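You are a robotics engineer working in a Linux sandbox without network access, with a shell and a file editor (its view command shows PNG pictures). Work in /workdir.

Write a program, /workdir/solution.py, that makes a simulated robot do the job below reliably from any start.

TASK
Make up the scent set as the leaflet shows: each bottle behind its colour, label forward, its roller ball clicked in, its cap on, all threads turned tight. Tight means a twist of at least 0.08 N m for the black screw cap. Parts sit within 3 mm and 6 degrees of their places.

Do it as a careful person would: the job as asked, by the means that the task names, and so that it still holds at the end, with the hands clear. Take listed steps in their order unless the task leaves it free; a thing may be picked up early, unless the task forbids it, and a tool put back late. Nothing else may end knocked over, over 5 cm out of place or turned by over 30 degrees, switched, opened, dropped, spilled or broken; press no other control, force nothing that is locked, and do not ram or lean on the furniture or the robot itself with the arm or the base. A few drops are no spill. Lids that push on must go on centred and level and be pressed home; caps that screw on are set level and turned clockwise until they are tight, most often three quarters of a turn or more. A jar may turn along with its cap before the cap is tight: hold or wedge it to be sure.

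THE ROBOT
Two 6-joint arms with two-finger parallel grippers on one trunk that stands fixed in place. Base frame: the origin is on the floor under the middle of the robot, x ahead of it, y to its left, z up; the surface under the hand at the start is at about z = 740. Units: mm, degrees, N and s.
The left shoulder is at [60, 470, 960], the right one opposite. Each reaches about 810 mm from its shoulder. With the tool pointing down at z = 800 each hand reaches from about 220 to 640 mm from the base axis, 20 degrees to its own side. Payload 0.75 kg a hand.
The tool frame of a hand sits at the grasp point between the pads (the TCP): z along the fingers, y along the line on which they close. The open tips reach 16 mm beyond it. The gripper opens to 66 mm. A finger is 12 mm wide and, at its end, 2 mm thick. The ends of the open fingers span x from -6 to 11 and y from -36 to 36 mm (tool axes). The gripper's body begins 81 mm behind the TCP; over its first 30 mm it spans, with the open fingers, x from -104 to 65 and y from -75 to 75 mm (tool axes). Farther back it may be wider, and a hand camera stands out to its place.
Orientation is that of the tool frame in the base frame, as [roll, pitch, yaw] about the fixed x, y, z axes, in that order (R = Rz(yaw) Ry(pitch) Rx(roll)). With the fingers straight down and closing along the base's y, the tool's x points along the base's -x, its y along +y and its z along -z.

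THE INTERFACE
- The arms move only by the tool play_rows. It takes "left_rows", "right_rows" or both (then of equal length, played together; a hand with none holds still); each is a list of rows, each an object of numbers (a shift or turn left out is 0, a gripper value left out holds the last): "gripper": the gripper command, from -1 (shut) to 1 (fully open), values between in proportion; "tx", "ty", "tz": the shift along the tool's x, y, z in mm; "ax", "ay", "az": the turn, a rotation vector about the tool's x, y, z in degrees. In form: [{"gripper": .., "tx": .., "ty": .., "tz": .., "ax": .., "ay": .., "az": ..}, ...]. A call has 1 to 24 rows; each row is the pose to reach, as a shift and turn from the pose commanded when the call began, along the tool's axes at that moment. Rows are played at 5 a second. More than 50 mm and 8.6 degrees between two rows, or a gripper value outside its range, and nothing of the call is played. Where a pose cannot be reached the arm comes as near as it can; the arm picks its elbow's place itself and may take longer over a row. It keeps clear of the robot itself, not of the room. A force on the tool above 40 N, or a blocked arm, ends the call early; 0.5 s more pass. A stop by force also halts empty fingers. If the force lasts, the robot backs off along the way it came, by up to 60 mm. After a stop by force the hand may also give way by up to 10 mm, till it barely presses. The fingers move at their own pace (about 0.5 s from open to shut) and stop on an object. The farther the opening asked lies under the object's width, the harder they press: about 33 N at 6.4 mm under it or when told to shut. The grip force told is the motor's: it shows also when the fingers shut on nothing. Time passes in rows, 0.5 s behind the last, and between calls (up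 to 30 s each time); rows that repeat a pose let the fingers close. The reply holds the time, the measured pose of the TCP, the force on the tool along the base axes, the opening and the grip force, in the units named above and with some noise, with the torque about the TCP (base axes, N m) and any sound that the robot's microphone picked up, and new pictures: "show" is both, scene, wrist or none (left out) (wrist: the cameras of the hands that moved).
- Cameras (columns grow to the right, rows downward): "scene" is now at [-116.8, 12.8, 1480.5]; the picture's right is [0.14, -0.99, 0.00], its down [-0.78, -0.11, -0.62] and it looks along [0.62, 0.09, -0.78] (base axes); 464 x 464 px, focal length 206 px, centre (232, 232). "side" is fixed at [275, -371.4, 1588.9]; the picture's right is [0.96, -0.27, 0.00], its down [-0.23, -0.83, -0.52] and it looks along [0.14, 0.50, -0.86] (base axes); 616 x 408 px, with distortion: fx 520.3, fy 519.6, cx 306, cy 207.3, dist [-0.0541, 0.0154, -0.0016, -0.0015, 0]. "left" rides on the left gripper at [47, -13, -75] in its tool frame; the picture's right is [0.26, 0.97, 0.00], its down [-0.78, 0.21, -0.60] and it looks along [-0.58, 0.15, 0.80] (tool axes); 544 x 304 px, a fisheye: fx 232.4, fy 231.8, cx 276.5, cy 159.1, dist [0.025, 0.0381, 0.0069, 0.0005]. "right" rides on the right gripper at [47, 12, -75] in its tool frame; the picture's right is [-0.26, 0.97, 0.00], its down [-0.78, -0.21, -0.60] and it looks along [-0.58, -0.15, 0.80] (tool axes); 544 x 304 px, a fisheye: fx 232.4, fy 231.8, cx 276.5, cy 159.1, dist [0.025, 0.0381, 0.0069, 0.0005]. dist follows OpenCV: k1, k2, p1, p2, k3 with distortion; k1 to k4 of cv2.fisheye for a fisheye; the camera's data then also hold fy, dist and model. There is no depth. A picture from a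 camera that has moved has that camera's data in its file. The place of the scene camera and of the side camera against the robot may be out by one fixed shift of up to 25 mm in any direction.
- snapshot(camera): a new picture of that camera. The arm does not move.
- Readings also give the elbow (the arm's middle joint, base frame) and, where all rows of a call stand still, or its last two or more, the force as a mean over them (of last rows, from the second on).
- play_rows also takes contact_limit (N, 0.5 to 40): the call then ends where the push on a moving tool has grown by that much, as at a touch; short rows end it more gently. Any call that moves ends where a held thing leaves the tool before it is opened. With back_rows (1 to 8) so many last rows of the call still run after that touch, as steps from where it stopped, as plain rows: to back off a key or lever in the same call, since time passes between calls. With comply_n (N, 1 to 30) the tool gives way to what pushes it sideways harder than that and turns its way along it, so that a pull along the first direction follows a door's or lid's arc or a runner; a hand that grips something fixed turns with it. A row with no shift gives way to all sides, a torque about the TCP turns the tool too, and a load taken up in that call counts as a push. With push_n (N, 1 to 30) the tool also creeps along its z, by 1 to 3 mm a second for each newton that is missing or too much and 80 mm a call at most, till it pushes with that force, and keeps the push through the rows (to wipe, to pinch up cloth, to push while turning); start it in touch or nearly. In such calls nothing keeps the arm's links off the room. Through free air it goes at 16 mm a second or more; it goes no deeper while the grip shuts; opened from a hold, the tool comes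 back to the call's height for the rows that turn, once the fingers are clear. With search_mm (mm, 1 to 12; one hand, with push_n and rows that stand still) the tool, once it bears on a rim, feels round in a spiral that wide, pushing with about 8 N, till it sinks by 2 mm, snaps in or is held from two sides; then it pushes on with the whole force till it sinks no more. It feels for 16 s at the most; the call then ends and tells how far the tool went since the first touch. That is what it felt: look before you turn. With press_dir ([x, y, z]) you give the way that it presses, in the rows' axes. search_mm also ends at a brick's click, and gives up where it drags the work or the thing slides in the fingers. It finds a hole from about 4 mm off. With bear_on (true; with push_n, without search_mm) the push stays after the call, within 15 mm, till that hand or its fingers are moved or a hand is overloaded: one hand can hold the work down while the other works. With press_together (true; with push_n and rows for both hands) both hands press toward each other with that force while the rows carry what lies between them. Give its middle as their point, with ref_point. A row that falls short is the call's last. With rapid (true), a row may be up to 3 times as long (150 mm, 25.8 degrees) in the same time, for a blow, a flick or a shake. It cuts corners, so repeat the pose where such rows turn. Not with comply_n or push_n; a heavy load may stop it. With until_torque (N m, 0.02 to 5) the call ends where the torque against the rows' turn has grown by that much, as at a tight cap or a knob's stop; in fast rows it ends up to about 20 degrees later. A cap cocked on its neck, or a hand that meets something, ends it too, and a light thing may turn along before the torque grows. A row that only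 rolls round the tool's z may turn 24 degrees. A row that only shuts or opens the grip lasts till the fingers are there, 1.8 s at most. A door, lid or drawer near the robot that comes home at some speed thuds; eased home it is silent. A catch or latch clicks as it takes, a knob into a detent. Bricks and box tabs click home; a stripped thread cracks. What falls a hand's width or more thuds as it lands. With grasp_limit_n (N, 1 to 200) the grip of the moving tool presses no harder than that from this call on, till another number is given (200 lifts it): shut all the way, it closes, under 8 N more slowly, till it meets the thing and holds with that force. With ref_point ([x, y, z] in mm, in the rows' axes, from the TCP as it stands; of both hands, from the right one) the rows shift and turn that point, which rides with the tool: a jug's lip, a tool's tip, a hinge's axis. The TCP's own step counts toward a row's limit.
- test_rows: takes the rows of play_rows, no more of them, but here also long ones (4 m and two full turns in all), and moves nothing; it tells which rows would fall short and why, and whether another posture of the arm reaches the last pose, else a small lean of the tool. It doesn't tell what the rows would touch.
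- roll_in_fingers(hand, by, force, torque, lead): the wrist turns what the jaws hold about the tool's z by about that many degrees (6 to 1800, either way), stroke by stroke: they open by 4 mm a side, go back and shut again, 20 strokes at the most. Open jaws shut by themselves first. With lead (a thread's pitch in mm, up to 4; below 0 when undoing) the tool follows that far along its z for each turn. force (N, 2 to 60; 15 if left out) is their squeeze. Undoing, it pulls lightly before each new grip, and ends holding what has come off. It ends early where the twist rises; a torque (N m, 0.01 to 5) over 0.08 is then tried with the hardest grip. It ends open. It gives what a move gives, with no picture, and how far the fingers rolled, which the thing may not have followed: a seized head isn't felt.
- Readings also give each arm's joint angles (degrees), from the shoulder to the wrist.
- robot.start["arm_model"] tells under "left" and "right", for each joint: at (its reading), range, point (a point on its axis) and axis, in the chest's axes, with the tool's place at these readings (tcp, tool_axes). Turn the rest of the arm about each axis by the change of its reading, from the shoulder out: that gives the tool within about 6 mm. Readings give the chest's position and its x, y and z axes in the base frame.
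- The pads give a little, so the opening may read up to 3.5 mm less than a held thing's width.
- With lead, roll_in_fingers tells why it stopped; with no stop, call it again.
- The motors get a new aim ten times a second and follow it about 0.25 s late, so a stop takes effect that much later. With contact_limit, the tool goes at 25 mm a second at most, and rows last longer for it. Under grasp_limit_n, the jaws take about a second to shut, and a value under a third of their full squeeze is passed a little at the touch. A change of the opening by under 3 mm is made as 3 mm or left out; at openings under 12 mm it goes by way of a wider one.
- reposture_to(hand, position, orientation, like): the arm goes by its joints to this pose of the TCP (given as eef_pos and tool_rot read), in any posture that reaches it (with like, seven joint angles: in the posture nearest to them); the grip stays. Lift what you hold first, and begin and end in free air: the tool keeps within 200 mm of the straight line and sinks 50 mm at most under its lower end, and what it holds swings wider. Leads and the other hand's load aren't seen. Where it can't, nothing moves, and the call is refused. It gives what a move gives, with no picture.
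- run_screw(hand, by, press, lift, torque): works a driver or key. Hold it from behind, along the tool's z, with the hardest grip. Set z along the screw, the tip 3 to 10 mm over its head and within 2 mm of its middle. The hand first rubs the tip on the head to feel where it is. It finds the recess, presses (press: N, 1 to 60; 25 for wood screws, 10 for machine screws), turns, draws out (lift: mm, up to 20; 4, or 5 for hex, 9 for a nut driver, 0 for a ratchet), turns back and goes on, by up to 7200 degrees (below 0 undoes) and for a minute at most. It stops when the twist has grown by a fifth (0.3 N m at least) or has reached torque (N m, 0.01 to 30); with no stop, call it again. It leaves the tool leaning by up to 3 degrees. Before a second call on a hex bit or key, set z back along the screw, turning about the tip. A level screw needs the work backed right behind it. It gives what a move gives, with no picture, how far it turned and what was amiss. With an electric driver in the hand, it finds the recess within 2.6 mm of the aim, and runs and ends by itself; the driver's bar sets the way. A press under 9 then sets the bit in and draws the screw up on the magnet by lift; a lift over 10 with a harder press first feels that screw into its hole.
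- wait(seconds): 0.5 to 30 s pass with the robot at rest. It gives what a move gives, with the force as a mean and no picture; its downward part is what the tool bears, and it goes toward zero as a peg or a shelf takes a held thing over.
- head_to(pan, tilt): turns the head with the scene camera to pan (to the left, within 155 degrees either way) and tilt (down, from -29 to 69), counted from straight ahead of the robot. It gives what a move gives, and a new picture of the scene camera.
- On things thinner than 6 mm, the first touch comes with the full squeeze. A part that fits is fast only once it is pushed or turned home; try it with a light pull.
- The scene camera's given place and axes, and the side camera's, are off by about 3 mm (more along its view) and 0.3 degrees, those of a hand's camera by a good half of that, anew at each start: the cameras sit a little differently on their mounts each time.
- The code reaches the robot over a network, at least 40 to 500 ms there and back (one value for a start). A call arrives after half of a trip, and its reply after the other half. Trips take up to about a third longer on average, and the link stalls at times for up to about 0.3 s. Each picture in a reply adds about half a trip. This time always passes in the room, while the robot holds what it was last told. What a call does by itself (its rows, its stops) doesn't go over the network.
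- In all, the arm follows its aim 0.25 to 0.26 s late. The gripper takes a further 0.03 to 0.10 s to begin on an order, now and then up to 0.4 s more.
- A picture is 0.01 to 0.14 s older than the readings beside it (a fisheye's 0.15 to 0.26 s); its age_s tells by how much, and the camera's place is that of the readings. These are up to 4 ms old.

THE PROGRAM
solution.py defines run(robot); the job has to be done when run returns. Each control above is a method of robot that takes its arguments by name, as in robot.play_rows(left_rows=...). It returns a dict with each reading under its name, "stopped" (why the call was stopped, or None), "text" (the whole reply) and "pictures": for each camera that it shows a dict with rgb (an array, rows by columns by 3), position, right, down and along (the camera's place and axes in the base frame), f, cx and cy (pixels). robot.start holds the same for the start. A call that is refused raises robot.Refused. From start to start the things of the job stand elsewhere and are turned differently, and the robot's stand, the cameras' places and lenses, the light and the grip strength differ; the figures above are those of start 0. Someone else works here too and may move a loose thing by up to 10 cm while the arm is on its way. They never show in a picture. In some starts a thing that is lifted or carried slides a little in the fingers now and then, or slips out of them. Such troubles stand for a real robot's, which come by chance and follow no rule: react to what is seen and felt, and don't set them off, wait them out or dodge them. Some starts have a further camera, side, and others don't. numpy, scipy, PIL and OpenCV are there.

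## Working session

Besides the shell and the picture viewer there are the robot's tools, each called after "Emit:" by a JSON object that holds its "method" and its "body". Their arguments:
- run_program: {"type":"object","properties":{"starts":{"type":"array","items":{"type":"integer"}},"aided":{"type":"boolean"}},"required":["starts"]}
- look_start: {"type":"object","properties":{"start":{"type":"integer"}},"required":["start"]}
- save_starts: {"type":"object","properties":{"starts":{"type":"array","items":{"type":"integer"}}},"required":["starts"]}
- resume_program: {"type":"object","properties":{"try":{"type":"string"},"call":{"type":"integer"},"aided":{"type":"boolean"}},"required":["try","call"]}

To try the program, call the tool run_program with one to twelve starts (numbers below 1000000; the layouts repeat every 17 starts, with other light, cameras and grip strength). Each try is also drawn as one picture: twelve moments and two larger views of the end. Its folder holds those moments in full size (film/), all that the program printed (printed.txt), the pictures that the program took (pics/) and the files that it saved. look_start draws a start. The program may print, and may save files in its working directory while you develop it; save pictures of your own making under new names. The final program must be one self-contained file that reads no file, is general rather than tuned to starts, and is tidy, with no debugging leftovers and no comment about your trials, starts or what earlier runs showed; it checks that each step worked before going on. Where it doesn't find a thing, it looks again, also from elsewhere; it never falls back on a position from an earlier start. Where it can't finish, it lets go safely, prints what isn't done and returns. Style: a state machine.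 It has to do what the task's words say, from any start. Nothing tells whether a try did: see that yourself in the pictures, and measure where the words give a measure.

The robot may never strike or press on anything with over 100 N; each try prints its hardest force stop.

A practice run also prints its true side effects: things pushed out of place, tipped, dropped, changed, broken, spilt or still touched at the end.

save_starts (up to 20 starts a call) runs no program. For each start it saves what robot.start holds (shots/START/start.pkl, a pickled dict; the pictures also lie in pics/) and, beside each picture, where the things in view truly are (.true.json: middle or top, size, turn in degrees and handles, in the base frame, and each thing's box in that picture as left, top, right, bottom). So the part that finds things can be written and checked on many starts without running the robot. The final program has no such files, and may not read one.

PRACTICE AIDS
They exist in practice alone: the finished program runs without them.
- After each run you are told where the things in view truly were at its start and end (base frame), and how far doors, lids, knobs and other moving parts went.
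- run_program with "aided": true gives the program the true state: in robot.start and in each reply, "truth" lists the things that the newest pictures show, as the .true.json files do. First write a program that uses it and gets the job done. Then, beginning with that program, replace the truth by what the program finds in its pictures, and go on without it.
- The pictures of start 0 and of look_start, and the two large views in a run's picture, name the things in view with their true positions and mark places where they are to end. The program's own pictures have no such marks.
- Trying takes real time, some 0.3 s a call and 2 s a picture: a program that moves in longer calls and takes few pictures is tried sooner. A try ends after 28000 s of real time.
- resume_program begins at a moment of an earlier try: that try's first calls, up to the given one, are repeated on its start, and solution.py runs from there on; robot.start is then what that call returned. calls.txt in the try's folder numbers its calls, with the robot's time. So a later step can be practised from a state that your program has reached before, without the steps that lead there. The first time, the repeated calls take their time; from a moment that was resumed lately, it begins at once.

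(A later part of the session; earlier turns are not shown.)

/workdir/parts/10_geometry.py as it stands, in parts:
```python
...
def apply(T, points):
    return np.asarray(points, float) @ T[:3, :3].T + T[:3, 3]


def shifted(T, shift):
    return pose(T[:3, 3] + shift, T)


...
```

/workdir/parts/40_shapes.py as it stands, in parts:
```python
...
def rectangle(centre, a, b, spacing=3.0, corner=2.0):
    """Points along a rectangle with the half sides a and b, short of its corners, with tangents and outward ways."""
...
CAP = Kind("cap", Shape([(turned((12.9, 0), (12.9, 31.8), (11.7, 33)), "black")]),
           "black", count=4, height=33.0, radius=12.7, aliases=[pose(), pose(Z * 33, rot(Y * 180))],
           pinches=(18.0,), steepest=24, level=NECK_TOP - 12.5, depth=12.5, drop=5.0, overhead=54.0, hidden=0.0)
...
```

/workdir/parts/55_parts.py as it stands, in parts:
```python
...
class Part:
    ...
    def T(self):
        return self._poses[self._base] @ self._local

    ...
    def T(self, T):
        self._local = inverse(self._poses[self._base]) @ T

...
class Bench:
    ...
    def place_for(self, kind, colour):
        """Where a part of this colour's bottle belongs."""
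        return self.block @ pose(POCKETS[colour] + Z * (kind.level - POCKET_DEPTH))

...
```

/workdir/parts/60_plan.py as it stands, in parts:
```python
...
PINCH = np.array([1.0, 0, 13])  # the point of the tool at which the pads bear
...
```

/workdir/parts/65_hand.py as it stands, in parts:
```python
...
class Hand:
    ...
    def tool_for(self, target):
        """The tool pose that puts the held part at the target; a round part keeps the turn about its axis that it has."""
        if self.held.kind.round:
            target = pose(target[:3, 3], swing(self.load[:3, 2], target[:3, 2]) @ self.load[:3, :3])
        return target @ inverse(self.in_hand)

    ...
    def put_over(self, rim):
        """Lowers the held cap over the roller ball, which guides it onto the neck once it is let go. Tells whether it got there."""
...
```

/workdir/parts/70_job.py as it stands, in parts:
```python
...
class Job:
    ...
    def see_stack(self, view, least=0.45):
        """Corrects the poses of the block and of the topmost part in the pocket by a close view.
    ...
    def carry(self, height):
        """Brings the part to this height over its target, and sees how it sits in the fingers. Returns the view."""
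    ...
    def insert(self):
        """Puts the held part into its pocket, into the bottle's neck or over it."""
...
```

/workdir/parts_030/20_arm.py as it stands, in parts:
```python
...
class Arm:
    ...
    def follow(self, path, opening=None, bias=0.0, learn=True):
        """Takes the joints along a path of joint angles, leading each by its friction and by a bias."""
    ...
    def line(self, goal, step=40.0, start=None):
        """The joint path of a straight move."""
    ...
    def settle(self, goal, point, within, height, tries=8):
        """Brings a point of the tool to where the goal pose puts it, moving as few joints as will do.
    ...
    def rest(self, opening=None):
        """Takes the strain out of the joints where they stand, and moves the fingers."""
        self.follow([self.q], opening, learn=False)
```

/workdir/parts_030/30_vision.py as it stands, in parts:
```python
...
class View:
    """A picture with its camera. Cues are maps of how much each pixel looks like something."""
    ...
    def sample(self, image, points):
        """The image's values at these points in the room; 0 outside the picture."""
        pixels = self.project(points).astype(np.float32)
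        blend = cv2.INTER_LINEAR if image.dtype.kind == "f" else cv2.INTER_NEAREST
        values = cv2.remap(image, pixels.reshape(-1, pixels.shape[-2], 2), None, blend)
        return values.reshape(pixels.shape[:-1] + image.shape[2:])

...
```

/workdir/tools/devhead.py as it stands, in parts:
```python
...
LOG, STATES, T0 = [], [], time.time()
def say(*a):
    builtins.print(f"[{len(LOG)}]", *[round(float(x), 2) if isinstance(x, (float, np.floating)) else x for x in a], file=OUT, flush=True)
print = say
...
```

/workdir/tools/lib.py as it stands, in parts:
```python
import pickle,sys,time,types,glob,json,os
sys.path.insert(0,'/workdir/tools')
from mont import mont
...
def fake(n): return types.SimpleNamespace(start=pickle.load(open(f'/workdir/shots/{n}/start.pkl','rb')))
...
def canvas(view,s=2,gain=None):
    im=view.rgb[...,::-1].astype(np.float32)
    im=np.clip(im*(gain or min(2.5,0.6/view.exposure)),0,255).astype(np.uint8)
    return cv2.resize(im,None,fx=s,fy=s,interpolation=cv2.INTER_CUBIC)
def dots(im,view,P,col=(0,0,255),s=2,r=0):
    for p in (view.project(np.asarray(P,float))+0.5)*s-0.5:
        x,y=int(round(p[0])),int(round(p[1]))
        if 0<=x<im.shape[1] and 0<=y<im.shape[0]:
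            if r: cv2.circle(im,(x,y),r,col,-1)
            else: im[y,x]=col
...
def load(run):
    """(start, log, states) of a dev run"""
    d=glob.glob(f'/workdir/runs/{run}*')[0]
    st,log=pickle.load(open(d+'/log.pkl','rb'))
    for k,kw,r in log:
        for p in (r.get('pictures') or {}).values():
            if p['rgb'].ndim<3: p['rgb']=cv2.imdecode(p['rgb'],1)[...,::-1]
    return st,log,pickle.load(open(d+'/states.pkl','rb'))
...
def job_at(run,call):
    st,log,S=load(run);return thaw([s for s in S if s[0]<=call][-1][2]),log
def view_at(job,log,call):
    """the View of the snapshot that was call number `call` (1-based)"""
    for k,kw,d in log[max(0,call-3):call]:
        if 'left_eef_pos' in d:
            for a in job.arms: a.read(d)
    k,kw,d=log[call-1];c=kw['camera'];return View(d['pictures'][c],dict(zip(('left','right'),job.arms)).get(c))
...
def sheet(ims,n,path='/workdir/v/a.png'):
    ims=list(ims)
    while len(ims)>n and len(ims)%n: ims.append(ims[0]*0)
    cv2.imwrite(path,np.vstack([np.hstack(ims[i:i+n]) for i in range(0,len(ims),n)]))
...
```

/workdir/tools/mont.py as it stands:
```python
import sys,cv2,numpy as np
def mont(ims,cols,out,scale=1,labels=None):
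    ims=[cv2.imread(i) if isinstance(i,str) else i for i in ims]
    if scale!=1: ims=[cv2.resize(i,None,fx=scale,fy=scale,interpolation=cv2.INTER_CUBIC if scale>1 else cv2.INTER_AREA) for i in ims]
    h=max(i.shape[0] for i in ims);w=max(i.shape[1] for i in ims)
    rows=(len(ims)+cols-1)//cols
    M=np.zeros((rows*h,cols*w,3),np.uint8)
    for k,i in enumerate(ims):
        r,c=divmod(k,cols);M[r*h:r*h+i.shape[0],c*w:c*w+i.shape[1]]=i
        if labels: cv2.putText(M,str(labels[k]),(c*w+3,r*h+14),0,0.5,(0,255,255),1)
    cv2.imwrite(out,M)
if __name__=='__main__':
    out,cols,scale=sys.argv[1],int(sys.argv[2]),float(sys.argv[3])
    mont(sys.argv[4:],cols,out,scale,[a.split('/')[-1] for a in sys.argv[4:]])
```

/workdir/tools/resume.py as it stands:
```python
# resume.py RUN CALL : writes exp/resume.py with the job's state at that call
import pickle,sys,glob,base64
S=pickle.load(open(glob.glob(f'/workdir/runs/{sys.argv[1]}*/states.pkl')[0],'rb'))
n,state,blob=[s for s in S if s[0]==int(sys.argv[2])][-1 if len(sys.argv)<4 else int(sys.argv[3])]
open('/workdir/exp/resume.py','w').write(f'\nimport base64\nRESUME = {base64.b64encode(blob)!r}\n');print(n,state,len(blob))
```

View /workdir/v/a.png

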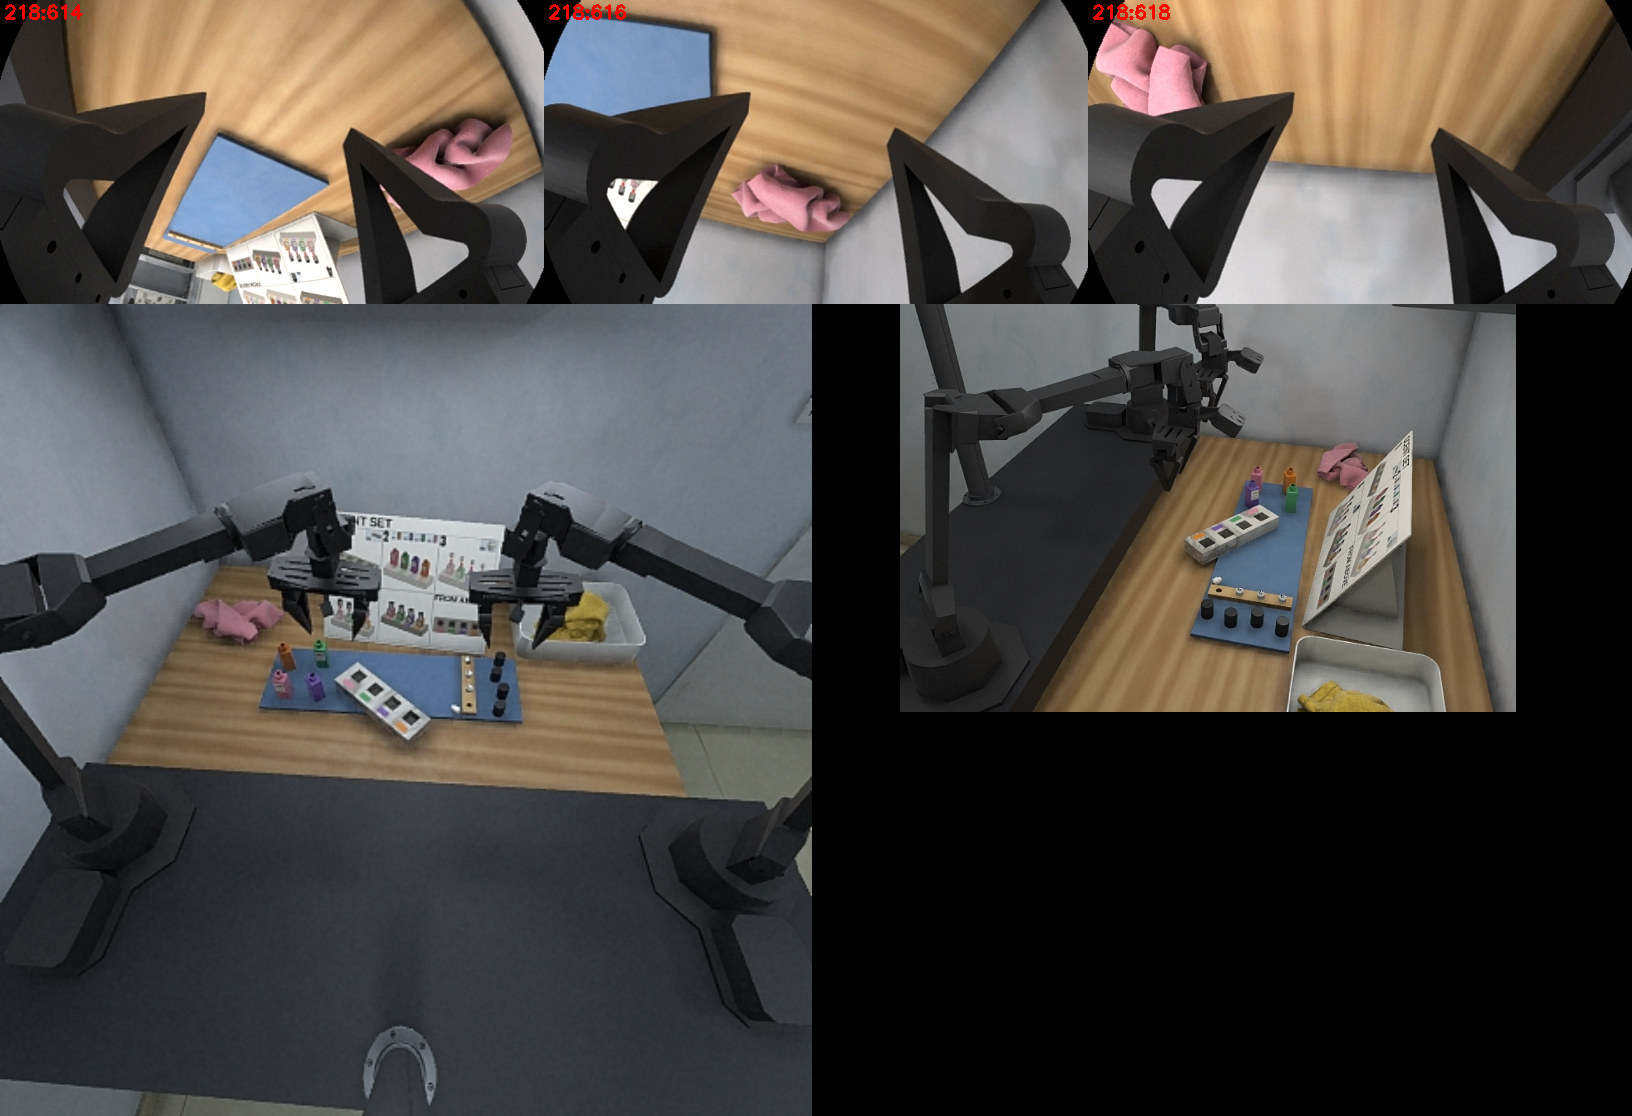

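```bash
cd /workdir && cat parts/30_vision.py | sed -n 1,140p; ls shots | tr '\n' ' '
```

```text
# ---------------------------------------------------------------- pictures

HUES = {"blue": (216, 17, 0.2), "green": (145, 38, 0.2), "purple": (260, 26, 0.19),  # middle, spread, least saturation
        "pink": (336, 28, 0.15), "orange": (24, 16, 0.55), "wood": (33, 16, 0.22)}
TINTS = {"like pink": (0.52, 0.32, 0.39), "like green": (0.2, 0.42, 0.27), "like purple": (0.3, 0.23, 0.45),
         "like orange": (0.57, 0.33, 0.14)}


def tones_of(colour):
    return np.log(np.asarray(colour, np.float32) + 0.1) * 1.5


def chroma_of(tones):
    return tones - tones.mean(axis=-1, keepdims=True)


def camera_pose(picture):
    axes = np.array([picture["right"], picture["down"], picture["along"]]).T
    return pose(picture["position"], Rotation.from_matrix(axes).as_matrix())


def white_balance(picture):
    """The gains that make the bright, nearly colourless things in a picture grey."""
    colour = cv2.GaussianBlur(picture["rgb"].astype(np.float32) / 255, (0, 0), 1.5)
    hue, saturation, value = cv2.split(cv2.cvtColor(colour, cv2.COLOR_RGB2HSV))
    pale = (saturation < np.where(np.abs(hue - 210) < 40, 0.15, 0.28)) & (value > 0.3) & (value < 0.97)
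    if pale.sum() < 300:
        return np.ones(3, np.float32)
    grey = np.median(colour[pale & (value >= np.percentile(value[pale], 85))], axis=0)
    return grey.mean() / grey


class View:
    """A picture with its camera. Cues are maps of how much each pixel looks like something."""

    def __init__(self, picture, arm=None):
        self.rgb, self.arm = picture["rgb"], arm
        self.focal = np.array([picture["f"], picture.get("fy", picture["f"])])
        self.centre = np.array([picture["cx"], picture["cy"]]) - 0.5
        self.fisheye = picture["dist"] if picture.get("model") == "fisheye" else None
        self.T = camera_pose(picture)
        colour = self.rgb.astype(np.float32) / 255 * (arm.balance if arm else white_balance(picture))
        self.linear = cv2.GaussianBlur(colour ** 2.2, (0, 0), 0.7)
        colour = cv2.GaussianBlur(colour, (0, 0), 0.9)
        self.hue, self.saturation, self.value = cv2.split(cv2.cvtColor(colour, cv2.COLOR_RGB2HSV))
        self.tones = tones_of(colour)
        self._cues = {}
        self.free = np.zeros(self.value.shape, np.uint8)
        self.free[3:-3, 3:-3] = 1
        if arm:
            self.reading = arm.joints_for(self.T @ inverse(arm.mount), arm.reading)
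            self.width = arm.width
            self.refresh()
            self._mask_hand()
        table = (self.cue("wood") > 0.5) & (self.value > 0.15) & (self.free > 0)
        board = (self.cue("blue") > 0.5) & (self.value > 0.15) & (self.free > 0)
        levels = np.r_[self.value[table], 1.2 * self.value[board]]
        self.exposure = float(np.median(levels)) if len(levels) > 200 else 0.5

    def refresh(self):
        """Places a hand's camera by the newest calibration."""
        self.T = self.arm.forward(self.reading + self.arm.offsets) @ self.arm.eye

    def in_hand(self):
        """The same view in the tool's axes."""
        view = copy.copy(self)
        view.T = self.arm.eye
        return view

    @property
    def eye(self):
        return self.T[:3, 3]

    @property
    def tool(self):
        return self.T @ inverse(self.arm.eye)

    def _mask_hand(self):
        rim = np.zeros_like(self.free)
        cv2.circle(rim, tuple(int(c) for c in self.centre), int(1.16 * self.focal[0]), 1, -1)
        fingers = np.zeros_like(self.free)
        for side, piece in itertools.product((-1, 1), FINGER):
            self.paint(fingers, apply(self.tool, (piece + Y * self.width / 2) * [1, side, 1]))
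        self.free &= rim & ~cv2.dilate(fingers, np.ones((7, 7), np.uint8))

    def project(self, points):
        P = (points - self.eye) @ self.T[:3, :3]
        if self.fisheye is None:
            return P[..., :2] / np.maximum(P[..., 2:], 1) * self.focal + self.centre
        off_axis = np.hypot(P[..., 0], P[..., 1]) + 1e-9
        angle = np.minimum(np.arctan2(off_axis, P[..., 2]), 1.7)
        return P[..., :2] * (self._bent(angle) / off_axis)[..., None] * self.focal + self.centre

    def _bent(self, angle):
        k, square = self.fisheye, angle * angle
        return angle * (1 + square * (k[0] + square * (k[1] + square * (k[2] + square * k[3]))))

    def on_level(self, pixels, z):
        """Where the rays through these pixels meet the height z."""
        m = (np.asarray(pixels, float) - self.centre) / self.focal
        if self.fisheye is not None:
            radius = np.linalg.norm(m, axis=-1, keepdims=True) + 1e-9
            angles = np.linspace(0, 1.5, 300)
            m = m * np.tan(np.interp(radius, self._bent(angles), angles)) / radius
        rays = np.concatenate([m, np.ones_like(m[..., :1])], -1) @ self.T[:3, :3].T
        return self.eye + rays * (z - self.eye[2]) / np.minimum(rays[..., 2:], -1e-3)

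    def cue(self, name):
        if name not in self._cues:
            if name in HUES:
                middle, spread, least = HUES[name]
                cue = ramp(np.abs(wrap(self.hue - middle)), spread + 5, spread - 5)
                cue = cue * ramp(self.saturation, least - 0.06, least + 0.06) * ramp(self.value, 0.05, 0.1)
            elif name in TINTS:
                cue = -3 * np.linalg.norm(chroma_of(self.tones - tones_of(TINTS[name])), axis=-1)
            elif name == "white":
                cue = ramp(self.saturation, 0.27, 0.15) * ramp(self.value / self.exposure, 0.45, 0.75)
            elif name == "plain":
                cue = -4 * self.saturation
            elif name == "black":
                chroma = self.saturation * self.value / self.exposure
                cue = ramp(self.value / self.exposure, 0.8, 0.6) * ramp(chroma, 0.17, 0.09)
            else:
                cue = -np.log(self.value + 0.03) * 1.5
            self._cues[name] = cue.astype(np.float32)
        return self._cues[name]

    def sample(self, image, points):
        """The image's values at these points in the room; 0 outside the picture."""
        pixels = self.project(points).astype(np.float32)
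        blend = cv2.INTER_LINEAR if image.dtype.kind == "f" else cv2.INTER_NEAREST
        values = cv2.remap(image, pixels.reshape(-1, pixels.shape[-2], 2), None, blend)
        return values.reshape(pixels.shape[:-1] + image.shape[2:])

    def paint(self, mask, corners):
        """Marks the pixels that a convex body covers."""
        points, _ = silhouette(corners, self.eye, 6.0)
        cv2.fillPoly(mask, [np.clip(self.project(points), -2000, 2000).round().astype(np.int32)], 1)

    def free_of(self, bodies):
0 1 10 11 12 13 14 15 16 2 3 4 5 6 7 8 9 
```

```bash
cd /workdir && python3 - <<'E'
import sys; sys.path.insert(0,'/workdir/tools')
from lib import *
ims=[]
for n in range(17):
    v=View(fake(n).start['pictures']['scene'])
    y,x=np.meshgrid(np.arange(900,-900,-4.),np.arange(950,100,-4.))
    im=v.sample(v.rgb.astype(np.float32),np.stack([x,y,0*x+740],-1))[...,::-1];im=np.ascontiguousarray(np.clip(im*0.55/v.exposure,0,255).astype(np.uint8))
    for yy in (-600,-400,400,600): cv2.line(im,((900-yy)//4,0),((900-yy)//4,300),(0,0,255),1)
    for xx in (500,): cv2.line(im,(0,(950-xx)//4),(500,(950-xx)//4),(0,0,255),1)
    cv2.putText(im,str(n),(4,18),0,.6,(0,255,255),2);ims.append(im)
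sheet(ims,4)
E
```

```text
(no output)
```

View /workdir/v/a.png

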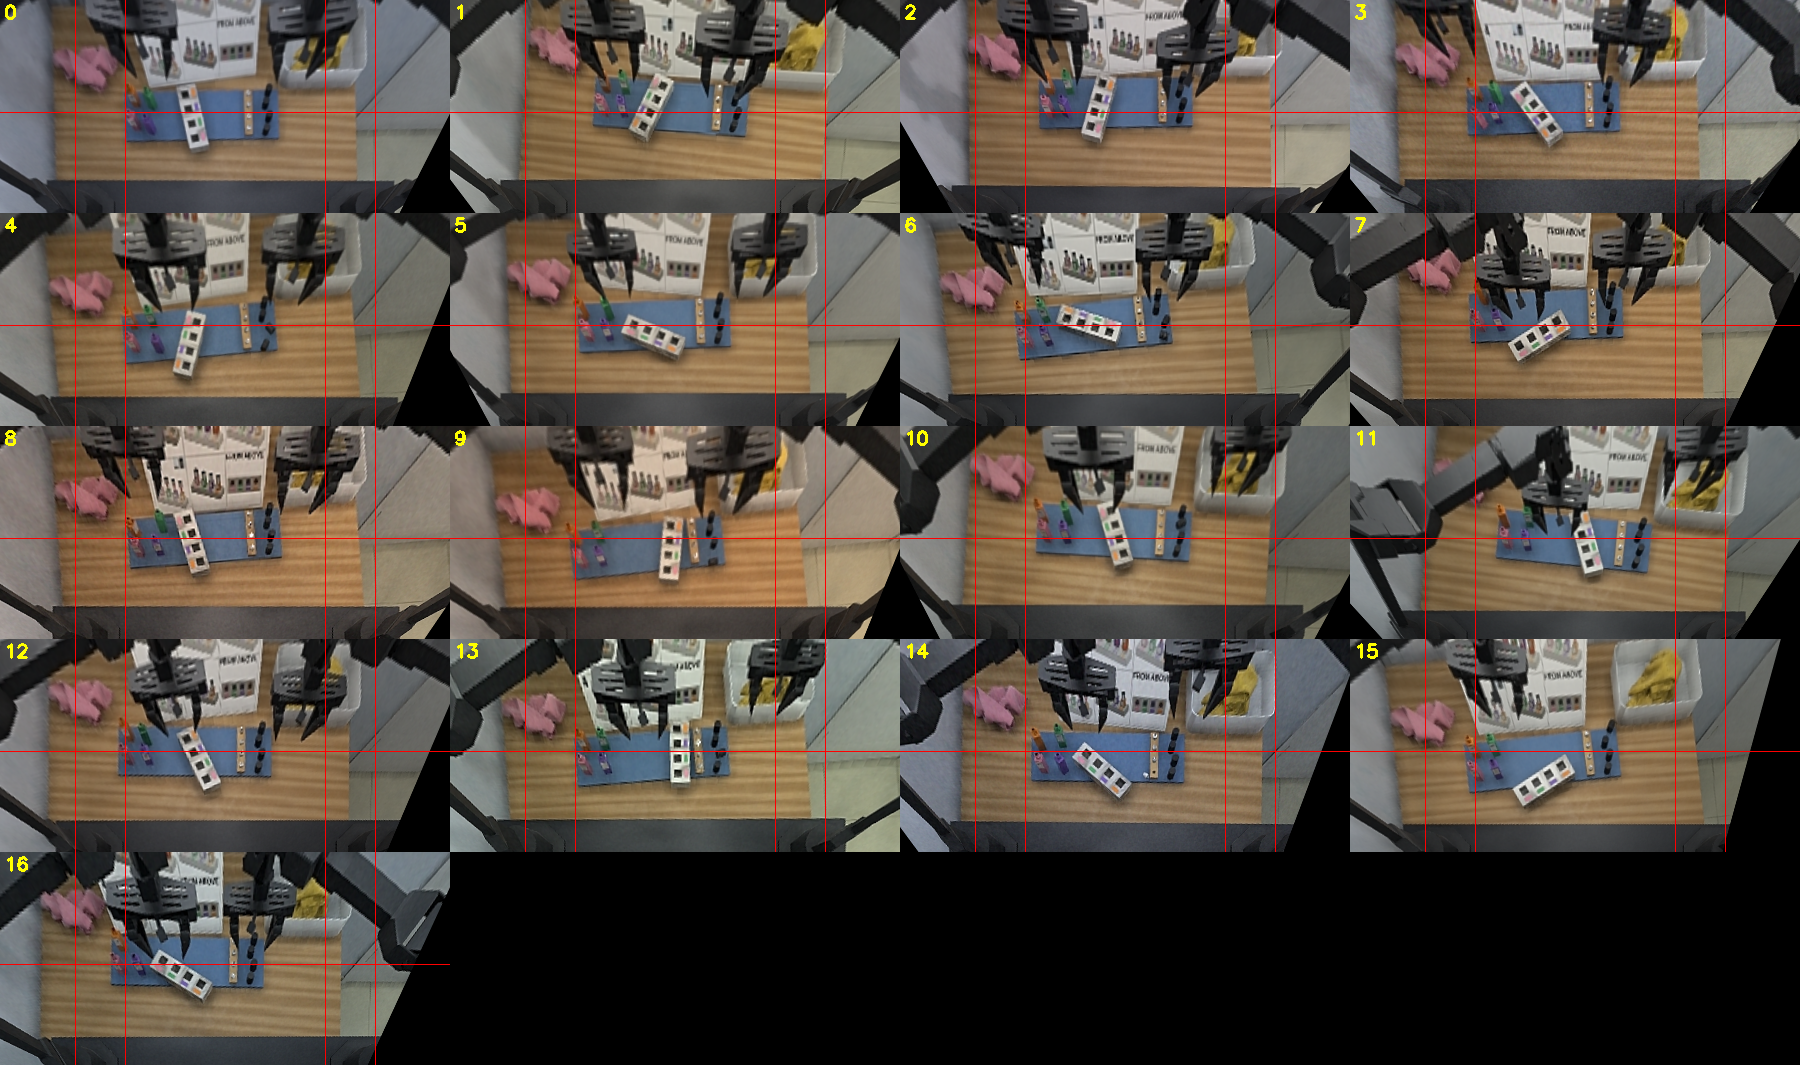

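```bash
cd /workdir && python3 - <<'E'
import sys; sys.path.insert(0,'/workdir/tools')
from lib import *
st,log,S=load('032_start218')
job,_=job_at('032_start218',30)
ims=[]
cs=[i+1 for i,(k,kw,d) in enumerate(log[:30]) if k=='snapshot' and kw['camera']=='right']+[523]
print(cs)
for c in cs[-4:]:
    v=view_at(job,log,c);im=canvas(v,1.6)
    for z,col in ((-12,(0,0,255)),(68,(0,255,0)),(108,(255,0,0))):
        P=rectangle(np.array([120+150,-300-160,z]),X*150,Y*160,4,0)[0];dots(im,v,apply(job.bench.board,P),col,1.6,1)
    ims.append(im)
sheet(ims,2)
E
```

```text
[13, 15, 17, 19, 22, 24, 523]
```

View /workdir/v/a.png

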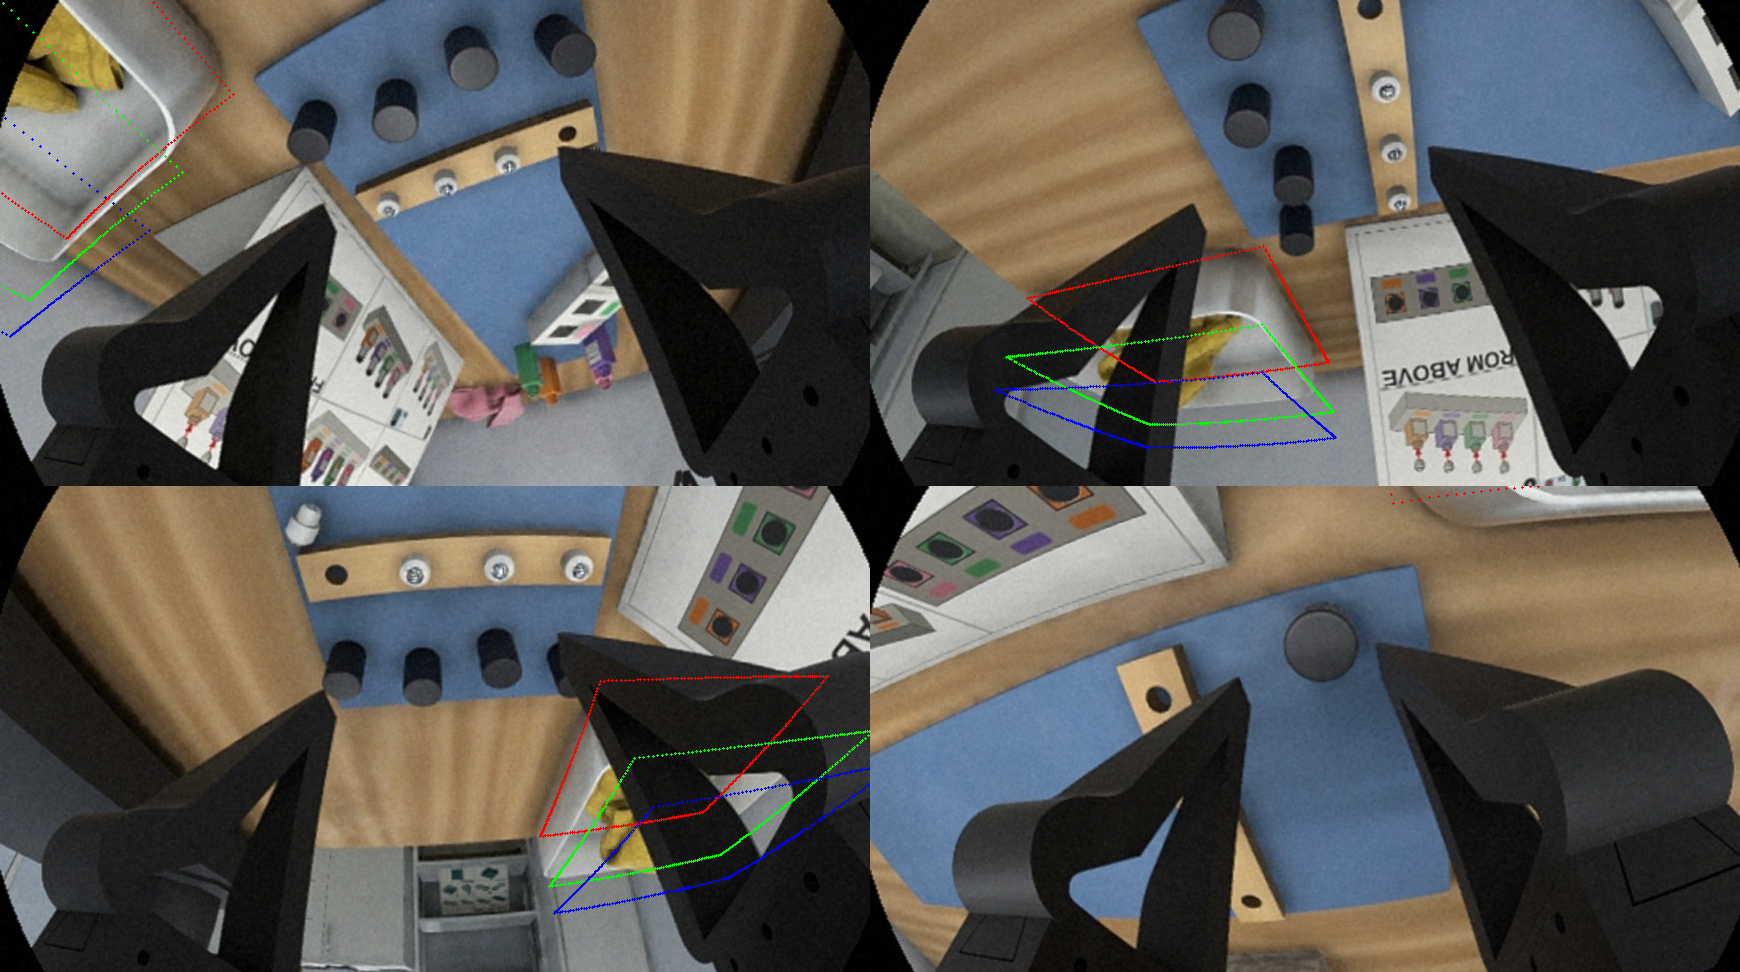

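```bash
cd /workdir && cat tools/devhead.py | head -90; cat tools/build.sh; python3 - <<'E'
import pickle
st,log=pickle.load(open('/workdir/runs/032_start221/log.pkl','rb'))
calls=[log[c-1][1] for c in (285,286,287,288)]
open('/workdir/solution.py','w').write(f'''CALLS={calls!r}
def show(robot,tag):
    r=robot.snapshot(camera="right")
    print(tag,[(t["name"][:6],t["centre"],t["tilt"]) for t in r["truth"] if "centre" in t and t["centre"][2]>820 and t["centre"][1]<-80])
def run(robot):
    show(robot,"start")
    for i,kw in enumerate(CALLS):
        r=robot.play_rows(**kw);print(r["right_eef_pos"],r["right_width"],r.get("heard"))
        show(robot,i)
''')
E
```

```text
# ================================================================ development harness
import pickle, time, traceback, glob, io, builtins
np.set_printoptions(precision=2, suppress=True, linewidth=200)
OUT = open("out.txt", "w")
LOG, STATES, T0 = [], [], time.time()
def say(*a):
    builtins.print(f"[{len(LOG)}]", *[round(float(x), 2) if isinstance(x, (float, np.floating)) else x for x in a], file=OUT, flush=True)
print = say
cv2.setNumThreads(1)
def packed(d):
    if not d.get("pictures"): return {k: v for k, v in d.items() if k != "truth"}
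    opts = [cv2.IMWRITE_JPEG_QUALITY, 96, cv2.IMWRITE_JPEG_SAMPLING_FACTOR, cv2.IMWRITE_JPEG_SAMPLING_FACTOR_444]
    return {**d, "pictures": {c: {**p, "rgb": cv2.imencode(".jpg", np.ascontiguousarray(p["rgb"][..., ::-1]), opts)[1]} for c, p in d["pictures"].items()}}
class Recorder:
    def __init__(self, robot):
        self._robot, self.start, self.Refused = robot, robot.start, robot.Refused
        self.last = robot.start; self.time = robot.start["time"]
    def __getattr__(self, name):
        def call(**kw):
            try:
                d = getattr(self._robot, name)(**kw)
            except self.Refused as e:
                LOG.append((name, kw, {"refused": str(e)})); say("REFUSED", name, e); raise
            LOG.append((name, kw, packed(d))); self.last = d; self.time = d.get("time", self.time)
            if d.get("stopped"): say("STOPPED", name, d["stopped"][:150])
            if d.get("heard"): say("HEARD", d["heard"])
            return d
        return call
def _named():
    return {"robot": None, **{k.name: k for k in [*BOTTLES.values(), ROLLER, CAP]}, **{n: v for n, v in globals().items() if isinstance(v, type) and v.__module__ == Job.__module__}}
def freeze(job):
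    ids = {id(v): k for k, v in _named().items() if v is not None}; ids[id(job.robot)] = "robot"
    f = io.BytesIO(); p = pickle.Pickler(f); p.persistent_id = lambda o: ids.get(id(o)); p.dump(job); return f.getvalue()
def thaw(blob, robot):
    names = {**_named(), "robot": robot}
    u = pickle.Unpickler(io.BytesIO(blob)); u.persistent_load = names.get; return u.load()
def run(robot):
    rec = Recorder(robot)
    try:
        if globals().get("RESUME") and robot.start["time"] > 1:
            job = thaw(base64.b64decode(RESUME), rec); say("resumed in", job.state, robot.start["time"])
        else:
            job = Job(rec)
        if "experiment" in globals(): return experiment(job, rec)
        while job.state and job.state != globals().get("STOP_AT") and rec.time < globals().get("STOP_TIME", 1e9):
            STATES.append((len(LOG), job.state, freeze(job))); say("==", job.state, job.colour, "t=%.0f" % rec.time, "real %.0f cpu %.0f" % (time.time() - T0, time.process_time()))
            job.step()
    except Exception:
        traceback.print_exc(file=OUT); traceback.print_exc()
    finally:
        OUT.flush()
        try: STATES.append((len(LOG), job.state, freeze(job)))
        except Exception: pass
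        pickle.dump((robot.start, LOG), open("log.pkl", "wb")); pickle.dump(STATES, open("states.pkl", "wb"))
#!/bin/bash
# build.sh [extra files]: development build
cd /workdir; cat parts/*.py "$@" tools/devhead.py > solution.py; python3 -m py_compile solution.py && wc -l solution.py
```

Emit:
{"method": "resume_program", "body": {"try": "032_start221", "call": 284, "aided": true}}

```text
start 221: the program ran to its end; ended at 585 s after 9 calls; force stops 0; side effects: none; picture: runs/033_start221/film.png
truly, at the start (base frame, mm): marble tester block middle [440.0, 108.0, 769.0], turned 13.0 degrees; pink scent bottle middle [420.0, 325.0, 790.0], turned -96.0 degrees; green scent bottle middle [500.0, 266.0, 790.0], turned 153.0 degrees; purple scent bottle middle [405.0, 269.0, 790.0], turned 75.0 degrees; orange scent bottle middle [510.0, 327.0, 790.0], turned -93.0 degrees; roller ball middle [408.0, -105.0, 768.0], turned -89.0 degrees; black screw cap middle [401.0, -171.0, 769.0], turned -89.0 degrees; roller ball middle [452.0, -104.0, 768.0], turned -89.0 degrees; black screw cap middle [451.0, -181.0, 769.0], turned -89.0 degrees; roller ball middle [496.0, -103.0, 768.0], turned -89.0 degrees; black screw cap middle [501.0, -168.0, 769.0], turned -89.0 degrees; roller ball middle [540.0, -102.0, 768.0], turned -89.0 degrees; black screw cap middle [551.0, -179.0, 769.0], turned -89.0 degrees; blue work board middle [470.0, 76.0, 752.0], turned -89.0 degrees; scent set leaflet middle [707.0, 86.0, 873.0], turned -83.0 degrees
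truly, at the end (base frame, mm): marble tester block middle [273.0, -21.0, 757.0], turned 88.0 degrees; pink scent bottle middle [261.0, -103.0, 787.0], turned 88.0 degrees; green scent bottle middle [263.0, -49.0, 787.0], turned 88.0 degrees; purple scent bottle middle [266.0, 6.0, 787.0], turned 88.0 degrees; orange scent bottle middle [268.0, 61.0, 788.0], turned 88.0 degrees; roller ball middle [261.0, -103.0, 829.0], turned -16.0 degrees; black screw cap middle [264.0, -92.0, 843.0], turned -17.0 degrees; roller ball middle [263.0, -49.0, 829.0], turned 179.0 degrees; black screw cap middle [450.0, -181.0, 769.0], turned -89.0 degrees; roller ball middle [266.0, 6.0, 829.0], turned -91.0 degrees; black screw cap middle [500.0, -168.0, 769.0], turned -89.0 degrees; roller ball middle [268.0, 61.0, 829.0], turned -16.0 degrees; black screw cap middle [550.0, -179.0, 769.0], turned -89.0 degrees; blue work board middle [470.0, 76.0, 752.0], turned -89.0 degrees; towel middle [640.0, 516.0, 766.0], its own corners [[648.0, 423.0, 743.0], [702.0, 512.0, 743.0], [690.0, 630.0, 743.0], [589.0, 437.0, 773.0]], 20% lying open
start [('roller', [261.0, -104.0, 829.0], 0), ('black ', [260.0, -105.0, 845.0], 1)]
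[259.5, -105.9, 858.1] 23.9 None
0 [('roller', [261.0, -104.0, 829.0], 0), ('black ', [260.0, -105.0, 845.0], 1)]
[259.8, -105.3, 858.1] 37.8 None
1 [('roller', [261.0, -103.0, 829.0], 0), ('black ', [264.0, -92.0, 843.0], 41)]
[257.3, -105.6, 903.7] 37.8 None
2 [('roller', [261.0, -103.0, 829.0], 0), ('black ', [264.0, -92.0, 843.0], 41)]
[258.7, -107.1, 904.0] 37.8 None
3 [('roller', [261.0, -103.0, 829.0], 0), ('black ', [264.0, -92.0, 843.0], 41)]
```

```bash
cd /workdir && python3 - <<'E'
import pickle
st,log=pickle.load(open('/workdir/runs/032_start221/log.pkl','rb'))
calls=[log[c-1][1] for c in (285,286)]
print(calls)
down={'right_rows':[{'tz':4.0},{'tz':4.0}]}
calls=[down]+calls
open('/workdir/solution.py','w').write(f'''CALLS={calls!r}
def show(robot,tag):
    r=robot.snapshot(camera="right")
    print(tag,[(t["name"][:6],t["centre"],t["tilt"],t["yaw"]) for t in r["truth"] if "centre" in t and t["centre"][2]>820 and t["centre"][1]<-80])
def run(robot):
    show(robot,"start")
    for i,kw in enumerate(CALLS):
        r=robot.play_rows(**kw);print(r["right_eef_pos"],r["right_width"],r["right_wrist_force"],r.get("heard"))
        show(robot,i)
''')
E
```

```text
[{'right_rows': [{'tx': -2.0445, 'ty': -0.9164, 'tz': -7.13, 'ax': -0.1476, 'ay': -1.0341, 'az': 0.03}, {'tx': -2.0445, 'ty': -0.9164, 'tz': -7.13, 'ax': -0.1476, 'ay': -1.0341, 'az': 0.03}]}, {'right_rows': [{'tx': 0.2663, 'ty': 0.0925, 'tz': 0.103, 'ax': 0.0003, 'ay': 0.0, 'az': 0.0002, 'gripper': 0.14848484848484844}, {'tx': 0.2663, 'ty': 0.0925, 'tz': 0.103, 'ax': 0.0003, 'ay': 0.0, 'az': 0.0002, 'gripper': 0.14848484848484844}]}]
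```

Emit:
{"method": "resume_program", "body": {"try": "032_start221", "call": 284, "aided": true}}

```text
start 221: the program ran to its end; ended at 578 s after 7 calls; force stops 0; side effects: none; picture: runs/034_start221/film.png
truly, at the start (base frame, mm): marble tester block middle [440.0, 108.0, 769.0], turned 13.0 degrees; pink scent bottle middle [420.0, 325.0, 790.0], turned -96.0 degrees; green scent bottle middle [500.0, 266.0, 790.0], turned 153.0 degrees; purple scent bottle middle [405.0, 269.0, 790.0], turned 75.0 degrees; orange scent bottle middle [510.0, 327.0, 790.0], turned -93.0 degrees; roller ball middle [408.0, -105.0, 768.0], turned -89.0 degrees; black screw cap middle [401.0, -171.0, 769.0], turned -89.0 degrees; roller ball middle [452.0, -104.0, 768.0], turned -89.0 degrees; black screw cap middle [451.0, -181.0, 769.0], turned -89.0 degrees; roller ball middle [496.0, -103.0, 768.0], turned -89.0 degrees; black screw cap middle [501.0, -168.0, 769.0], turned -89.0 degrees; roller ball middle [540.0, -102.0, 768.0], turned -89.0 degrees; black screw cap middle [551.0, -179.0, 769.0], turned -89.0 degrees; blue work board middle [470.0, 76.0, 752.0], turned -89.0 degrees; scent set leaflet middle [707.0, 86.0, 873.0], turned -83.0 degrees
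truly, at the end (base frame, mm): marble tester block middle [273.0, -21.0, 757.0], turned 88.0 degrees; pink scent bottle middle [261.0, -104.0, 787.0], turned 88.0 degrees; green scent bottle middle [263.0, -49.0, 787.0], turned 88.0 degrees; purple scent bottle middle [266.0, 6.0, 787.0], turned 88.0 degrees; orange scent bottle middle [268.0, 61.0, 788.0], turned 88.0 degrees; roller ball middle [261.0, -104.0, 829.0], turned -16.0 degrees; black screw cap middle [261.0, -104.0, 837.0], turned -16.0 degrees; roller ball middle [263.0, -49.0, 829.0], turned 179.0 degrees; black screw cap middle [450.0, -181.0, 769.0], turned -89.0 degrees; roller ball middle [266.0, 6.0, 829.0], turned -91.0 degrees; black screw cap middle [500.0, -168.0, 769.0], turned -89.0 degrees; roller ball middle [268.0, 61.0, 829.0], turned -16.0 degrees; black screw cap middle [550.0, -179.0, 769.0], turned -89.0 degrees; blue work board middle [470.0, 76.0, 752.0], turned -89.0 degrees; towel middle [640.0, 516.0, 766.0], its own corners [[648.0, 423.0, 743.0], [702.0, 512.0, 743.0], [690.0, 630.0, 743.0], [589.0, 437.0, 773.0]], 20% lying open
start [('roller', [261.0, -104.0, 829.0], 0, -16.0), ('black ', [260.0, -105.0, 845.0], 1, -16.0)]
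[259.6, -105.1, 854.7] 23.9 [2.3, 2.7, 4.7] None
0 [('roller', [261.0, -104.0, 829.0], 0, -16.0), ('black ', [260.0, -104.0, 842.0], 1, -16.0)]
[259.6, -105.1, 854.7] 23.9 [0.5, -0.4, -1.8] None
1 [('roller', [261.0, -104.0, 829.0], 0, -16.0), ('black ', [260.0, -104.0, 842.0], 1, -16.0)]
[259.6, -105.1, 854.7] 37.8 [0.5, 1.3, -1.4] None
2 [('roller', [261.0, -104.0, 829.0], 0, -16.0), ('black ', [261.0, -104.0, 837.0], 0, -16.0)]
```

```bash
cd /workdir && cat > exp/e11.py <<'E'
def experiment(job, rec):
    hand, arm = job.hand, job.hand.arm
    job.see_stack(job.carry(CAP.overhead))
    rim = shifted(job.bench.place_for(CAP, job.colour), Z * CAP.depth); rim[:2, 3] = job.bench.stacks[job.colour][-1].T[:2, 3]
    hand.put_over(rim)
    tool0 = hand.tool_for(rim)
    def cap():
        r = rec._robot.snapshot(camera=arm.side)
        t = [t for t in r["truth"] if "black" in t["name"] and t["centre"][2] > 800]
        return (np.array(t[0]["centre"]) - [261, -104, 841], t[0]["tilt"], t[0]["yaw"]) if t else (np.zeros(3), 99, 0)
    rng = np.random.default_rng(1)
    for h in [-3] * 50 + [0] * 40 + [3.5] * 60:
        off = np.r_[rng.normal(0, 1.0, 2), 0]
        arm.follow(arm.line(shifted(tool0, off + Z * 8), 6), learn=False)
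        arm.follow(arm.line(shifted(tool0, off + Z * h), 4), learn=False)
        push = arm.push
        arm.rest(); before = cap(); arm.rest(37.9); after = cap()
        say("cycle", h, off[:2], push, *before, "->", *after)
        if after[1] > 10: break
        arm.follow(arm.line(shifted(tool0, Z * after[0][2]), 6))
        arm.settle(shifted(tool0, Z * after[0][2]), PINCH, 1.5, 2.0, tries=2)
        arm.rest(0)
        del LOG[:]
E
python3 tools/resume.py 032_start221 275; tools/build.sh exp/resume.py exp/e11.py
```

```text
275 insert 21116
2358 solution.py
```

Emit:
{"method": "resume_program", "body": {"try": "032_start221", "call": 275, "aided": true}}

```text
start 221: the program ran to its end; ended at 2185 s after 1207 calls; force stops 0; side effects: scent cap0 is still touched; picture: runs/035_start221/film.png
truly, at the start (base frame, mm): marble tester block middle [440.0, 108.0, 769.0], turned 13.0 degrees; pink scent bottle middle [420.0, 325.0, 790.0], turned -96.0 degrees; green scent bottle middle [500.0, 266.0, 790.0], turned 153.0 degrees; purple scent bottle middle [405.0, 269.0, 790.0], turned 75.0 degrees; orange scent bottle middle [510.0, 327.0, 790.0], turned -93.0 degrees; roller ball middle [408.0, -105.0, 768.0], turned -89.0 degrees; black screw cap middle [401.0, -171.0, 769.0], turned -89.0 degrees; roller ball middle [452.0, -104.0, 768.0], turned -89.0 degrees; black screw cap middle [451.0, -181.0, 769.0], turned -89.0 degrees; roller ball middle [496.0, -103.0, 768.0], turned -89.0 degrees; black screw cap middle [501.0, -168.0, 769.0], turned -89.0 degrees; roller ball middle [540.0, -102.0, 768.0], turned -89.0 degrees; black screw cap middle [551.0, -179.0, 769.0], turned -89.0 degrees; blue work board middle [470.0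, 76.0, 752.0], turned -89.0 degrees; scent set leaflet middle [707.0, 86.0, 873.0], turned -83.0 degrees
truly, at the end (base frame, mm): marble tester block middle [273.0, -22.0, 757.0], turned 88.0 degrees; pink scent bottle middle [261.0, -103.0, 788.0], turned 87.0 degrees; green scent bottle middle [263.0, -49.0, 787.0], turned 88.0 degrees; purple scent bottle middle [266.0, 6.0, 787.0], turned 88.0 degrees; orange scent bottle middle [268.0, 61.0, 788.0], turned 88.0 degrees; roller ball middle [260.0, -103.0, 829.0], turned -16.0 degrees; black screw cap middle [260.0, -103.0, 837.0], turned -13.0 degrees; roller ball middle [263.0, -49.0, 829.0], turned 179.0 degrees; black screw cap middle [450.0, -181.0, 769.0], turned -89.0 degrees; roller ball middle [266.0, 6.0, 829.0], turned -91.0 degrees; black screw cap middle [500.0, -168.0, 769.0], turned -89.0 degrees; roller ball middle [268.0, 61.0, 829.0], turned -16.0 degrees; black screw cap middle [550.0, -179.0, 769.0], turned -89.0 degrees; blue work board middle [470.0, 76.0, 752.0], turned -89.0 degrees; towel middle [640.0, 516.0, 766.0], its own corners [[648.0, 423.0, 743.0], [702.0, 512.0, 743.0], [690.0, 630.0, 743.0], [589.0, 437.0, 773.0]], 20% lying open
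```

```bash
cd /workdir && grep -v cycle runs/035_start221/out.txt | head -10 | cut -c1-120; grep cycle runs/035_start221/out.txt | sed -E 's/ +/ /g; s/^\[[0-9]+\] cycle//; s/\. / /g; s/\.\]/]/g' | awk 'NR%4==0' | cut -c1-90
```

```text
[0] resumed in insert 555.9
[2]   held 0.94 0.94 [ 0.35 -0.26 -0.48 -0.36  0.75  0.07]
[2]   block 0.87 [ 0.66 -0.76  0.11  0.   -0.   -0.06]
[2]   stack roller ball 0.94 [-0.25 -0.14  0.  ]
[4]   held 1.0 1.0 [-0.01 -0.04 -0.11 -0.16 -0.31 -0.02]
[5]   lowered [1.19 0.81 3.48] 4.4 1
 -3 [-0.54 0.58] 4.9 [-1 1 -4] 1 -15.0 -> [-1 0 -4] 0 -15.0
 -3 [-0.48 0.6 ] 5.3 [ 0 1 -4] 0 -15.0 -> [-1 1 -4] 0 -15.0
 -3 [1.29 1.01] 5.3 [ 0 2 -3] 1 -15.0 -> [ 0 0 -4] 0 -15.0
 -3 [ 2.12 -1.11] 4.9 [ 0 0 -2] 0 -14.0 -> [ 0 0 -4] 0 -15.0
 -3 [0.17 0.11] 4.9 [-1 0 -4] 1 -15.0 -> [ 0 0 -4] 0 -15.0
 -3 [ 0.04 -0.51] 5.3 [-1 0 -2] 0 -14.0 -> [ 0 0 -4] 0 -14.0
 -3 [ 0.88 -1.07] 5.3 [ 0 -1 -4] 0 -14.0 -> [ 0 0 -4] 0 -14.0
 -3 [-0.98 -1.11] 4.1 [-1 -1 -3] 0 -13.0 -> [-1 0 -4] 0 -13.0
 -3 [ 1.22 -0.3 ] 5.2 [ 0 -1 -4] 0 -13.0 -> [ 0 0 -4] 0 -13.0
 -3 [-0.11 -0.45] 4.3 [-1 -1 -4] 0 -13.0 -> [-1 0 -4] 0 -13.0
 -3 [-0.64 -0 ] 3.6 [-1 0 -4] 0 -13.0 -> [-1 0 -4] 0 -13.0
 -3 [ 1.06 -2.25] 4.8 [-1 -2 -3] 2 -12.0 -> [-1 1 -4] 0 -13.0
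 0 [-0.13 0.67] 5.0 [ 0 1 -2] 0 -13.0 -> [-1 1 -4] 0 -13.0
 0 [-0.69 0.14] 4.6 [-1 0 -1] 0 -12.0 -> [-1 1 -4] 0 -13.0
 0 [-1.03 0.67] 5.4 [-1 1 -1] 0 -13.0 -> [-1 1 -4] 0 -13.0
 0 [-1.25 0.59] 4.1 [-2 0 -2] 1 -13.0 -> [ 0 0 -4] 0 -13.0
 0 [-0.18 -0.84] 4.2 [-1 0 0] 1 -13.0 -> [ 0 0 -4] 0 -13.0
 0 [-0.05 -0.05] 4.6 [-1 0 -1] 0 -13.0 -> [-1 0 -4] 0 -13.0
 0 [ 0.83 -0.59] 0.9 [ 0 -1 -2] 0 -13.0 -> [-1 0 -4] 0 -13.0
 0 [-2.14 -0 ] 4.8 [-2 0 0] 0 -13.0 -> [-1 0 -4] 0 -13.0
 0 [1.97 0.21] 4.3 [0 1 0] 0 -13.0 -> [-1 1 -4] 0 -13.0
 0 [-1.67 0.83] 3.8 [-1 1 -1] 1 -13.0 -> [ 0 0 -4] 0 -13.0
 3.5 [-0.93 2.87] 5.7 [-1 1 2] 1 -13.0 -> [-1 0 -4] 0 -13.0
 3.5 [-0.46 1.23] 3.7 [-1 1 2] 0 -13.0 -> [ 0 1 -4] 0 -13.0
 3.5 [ 0.55 -1.07] 2.5 [-2 0 3] 1 -13.0 -> [ 0 0 -4] 0 -13.0
 3.5 [-1.27 1.87] 4.5 [-1 1 3] 0 -13.0 -> [-1 1 -4] 0 -13.0
 3.5 [-0.13 -1.17] 5.0 [-1 -1 4] 1 -13.0 -> [ 0 0 -4] 0 -13.0
 3.5 [-0.32 -0.14] 4.8 [0 0 4] 0 -13.0 -> [-1 0 -4] 0 -13.0
 3.5 [0.36 0.4 ] 5.0 [0 1 2] 0 -13.0 -> [ 0 0 -4] 0 -13.0
 3.5 [-0.7 -1.13] 4.2 [0 1 3] 0 -13.0 -> [ 0 1 -4] 0 -13.0
 3.5 [-1.54 0.62] 4.2 [-2 0 4] 1 -13.0 -> [ 0 0 -4] 0 -13.0
 3.5 [ 0.68 -0.47] 3.5 [0 0 3] 0 -13.0 -> [ 0 0 -4] 0 -13.0
 3.5 [-1.76 -1.03] 5.2 [-2 0 5] 1 -13.0 -> [ 0 0 -4] 0 -13.0
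 3.5 [-0.63 0.33] 4.2 [-2 0 3] 1 -13.0 -> [ 0 0 -4] 0 -13.0
 3.5 [-1.78 0.63] 5.6 [-1 2 3] 1 -13.0 -> [-1 1 -4] 0 -13.0
 3.5 [ 0.2 -0.67] 5.0 [0 0 3] 1 -13.0 -> [ 0 1 -4] 0 -13.0
 3.5 [0.13 0.26] 5.6 [0 0 2] 0 -13.0 -> [ 0 0 -4] 0 -13.0
```

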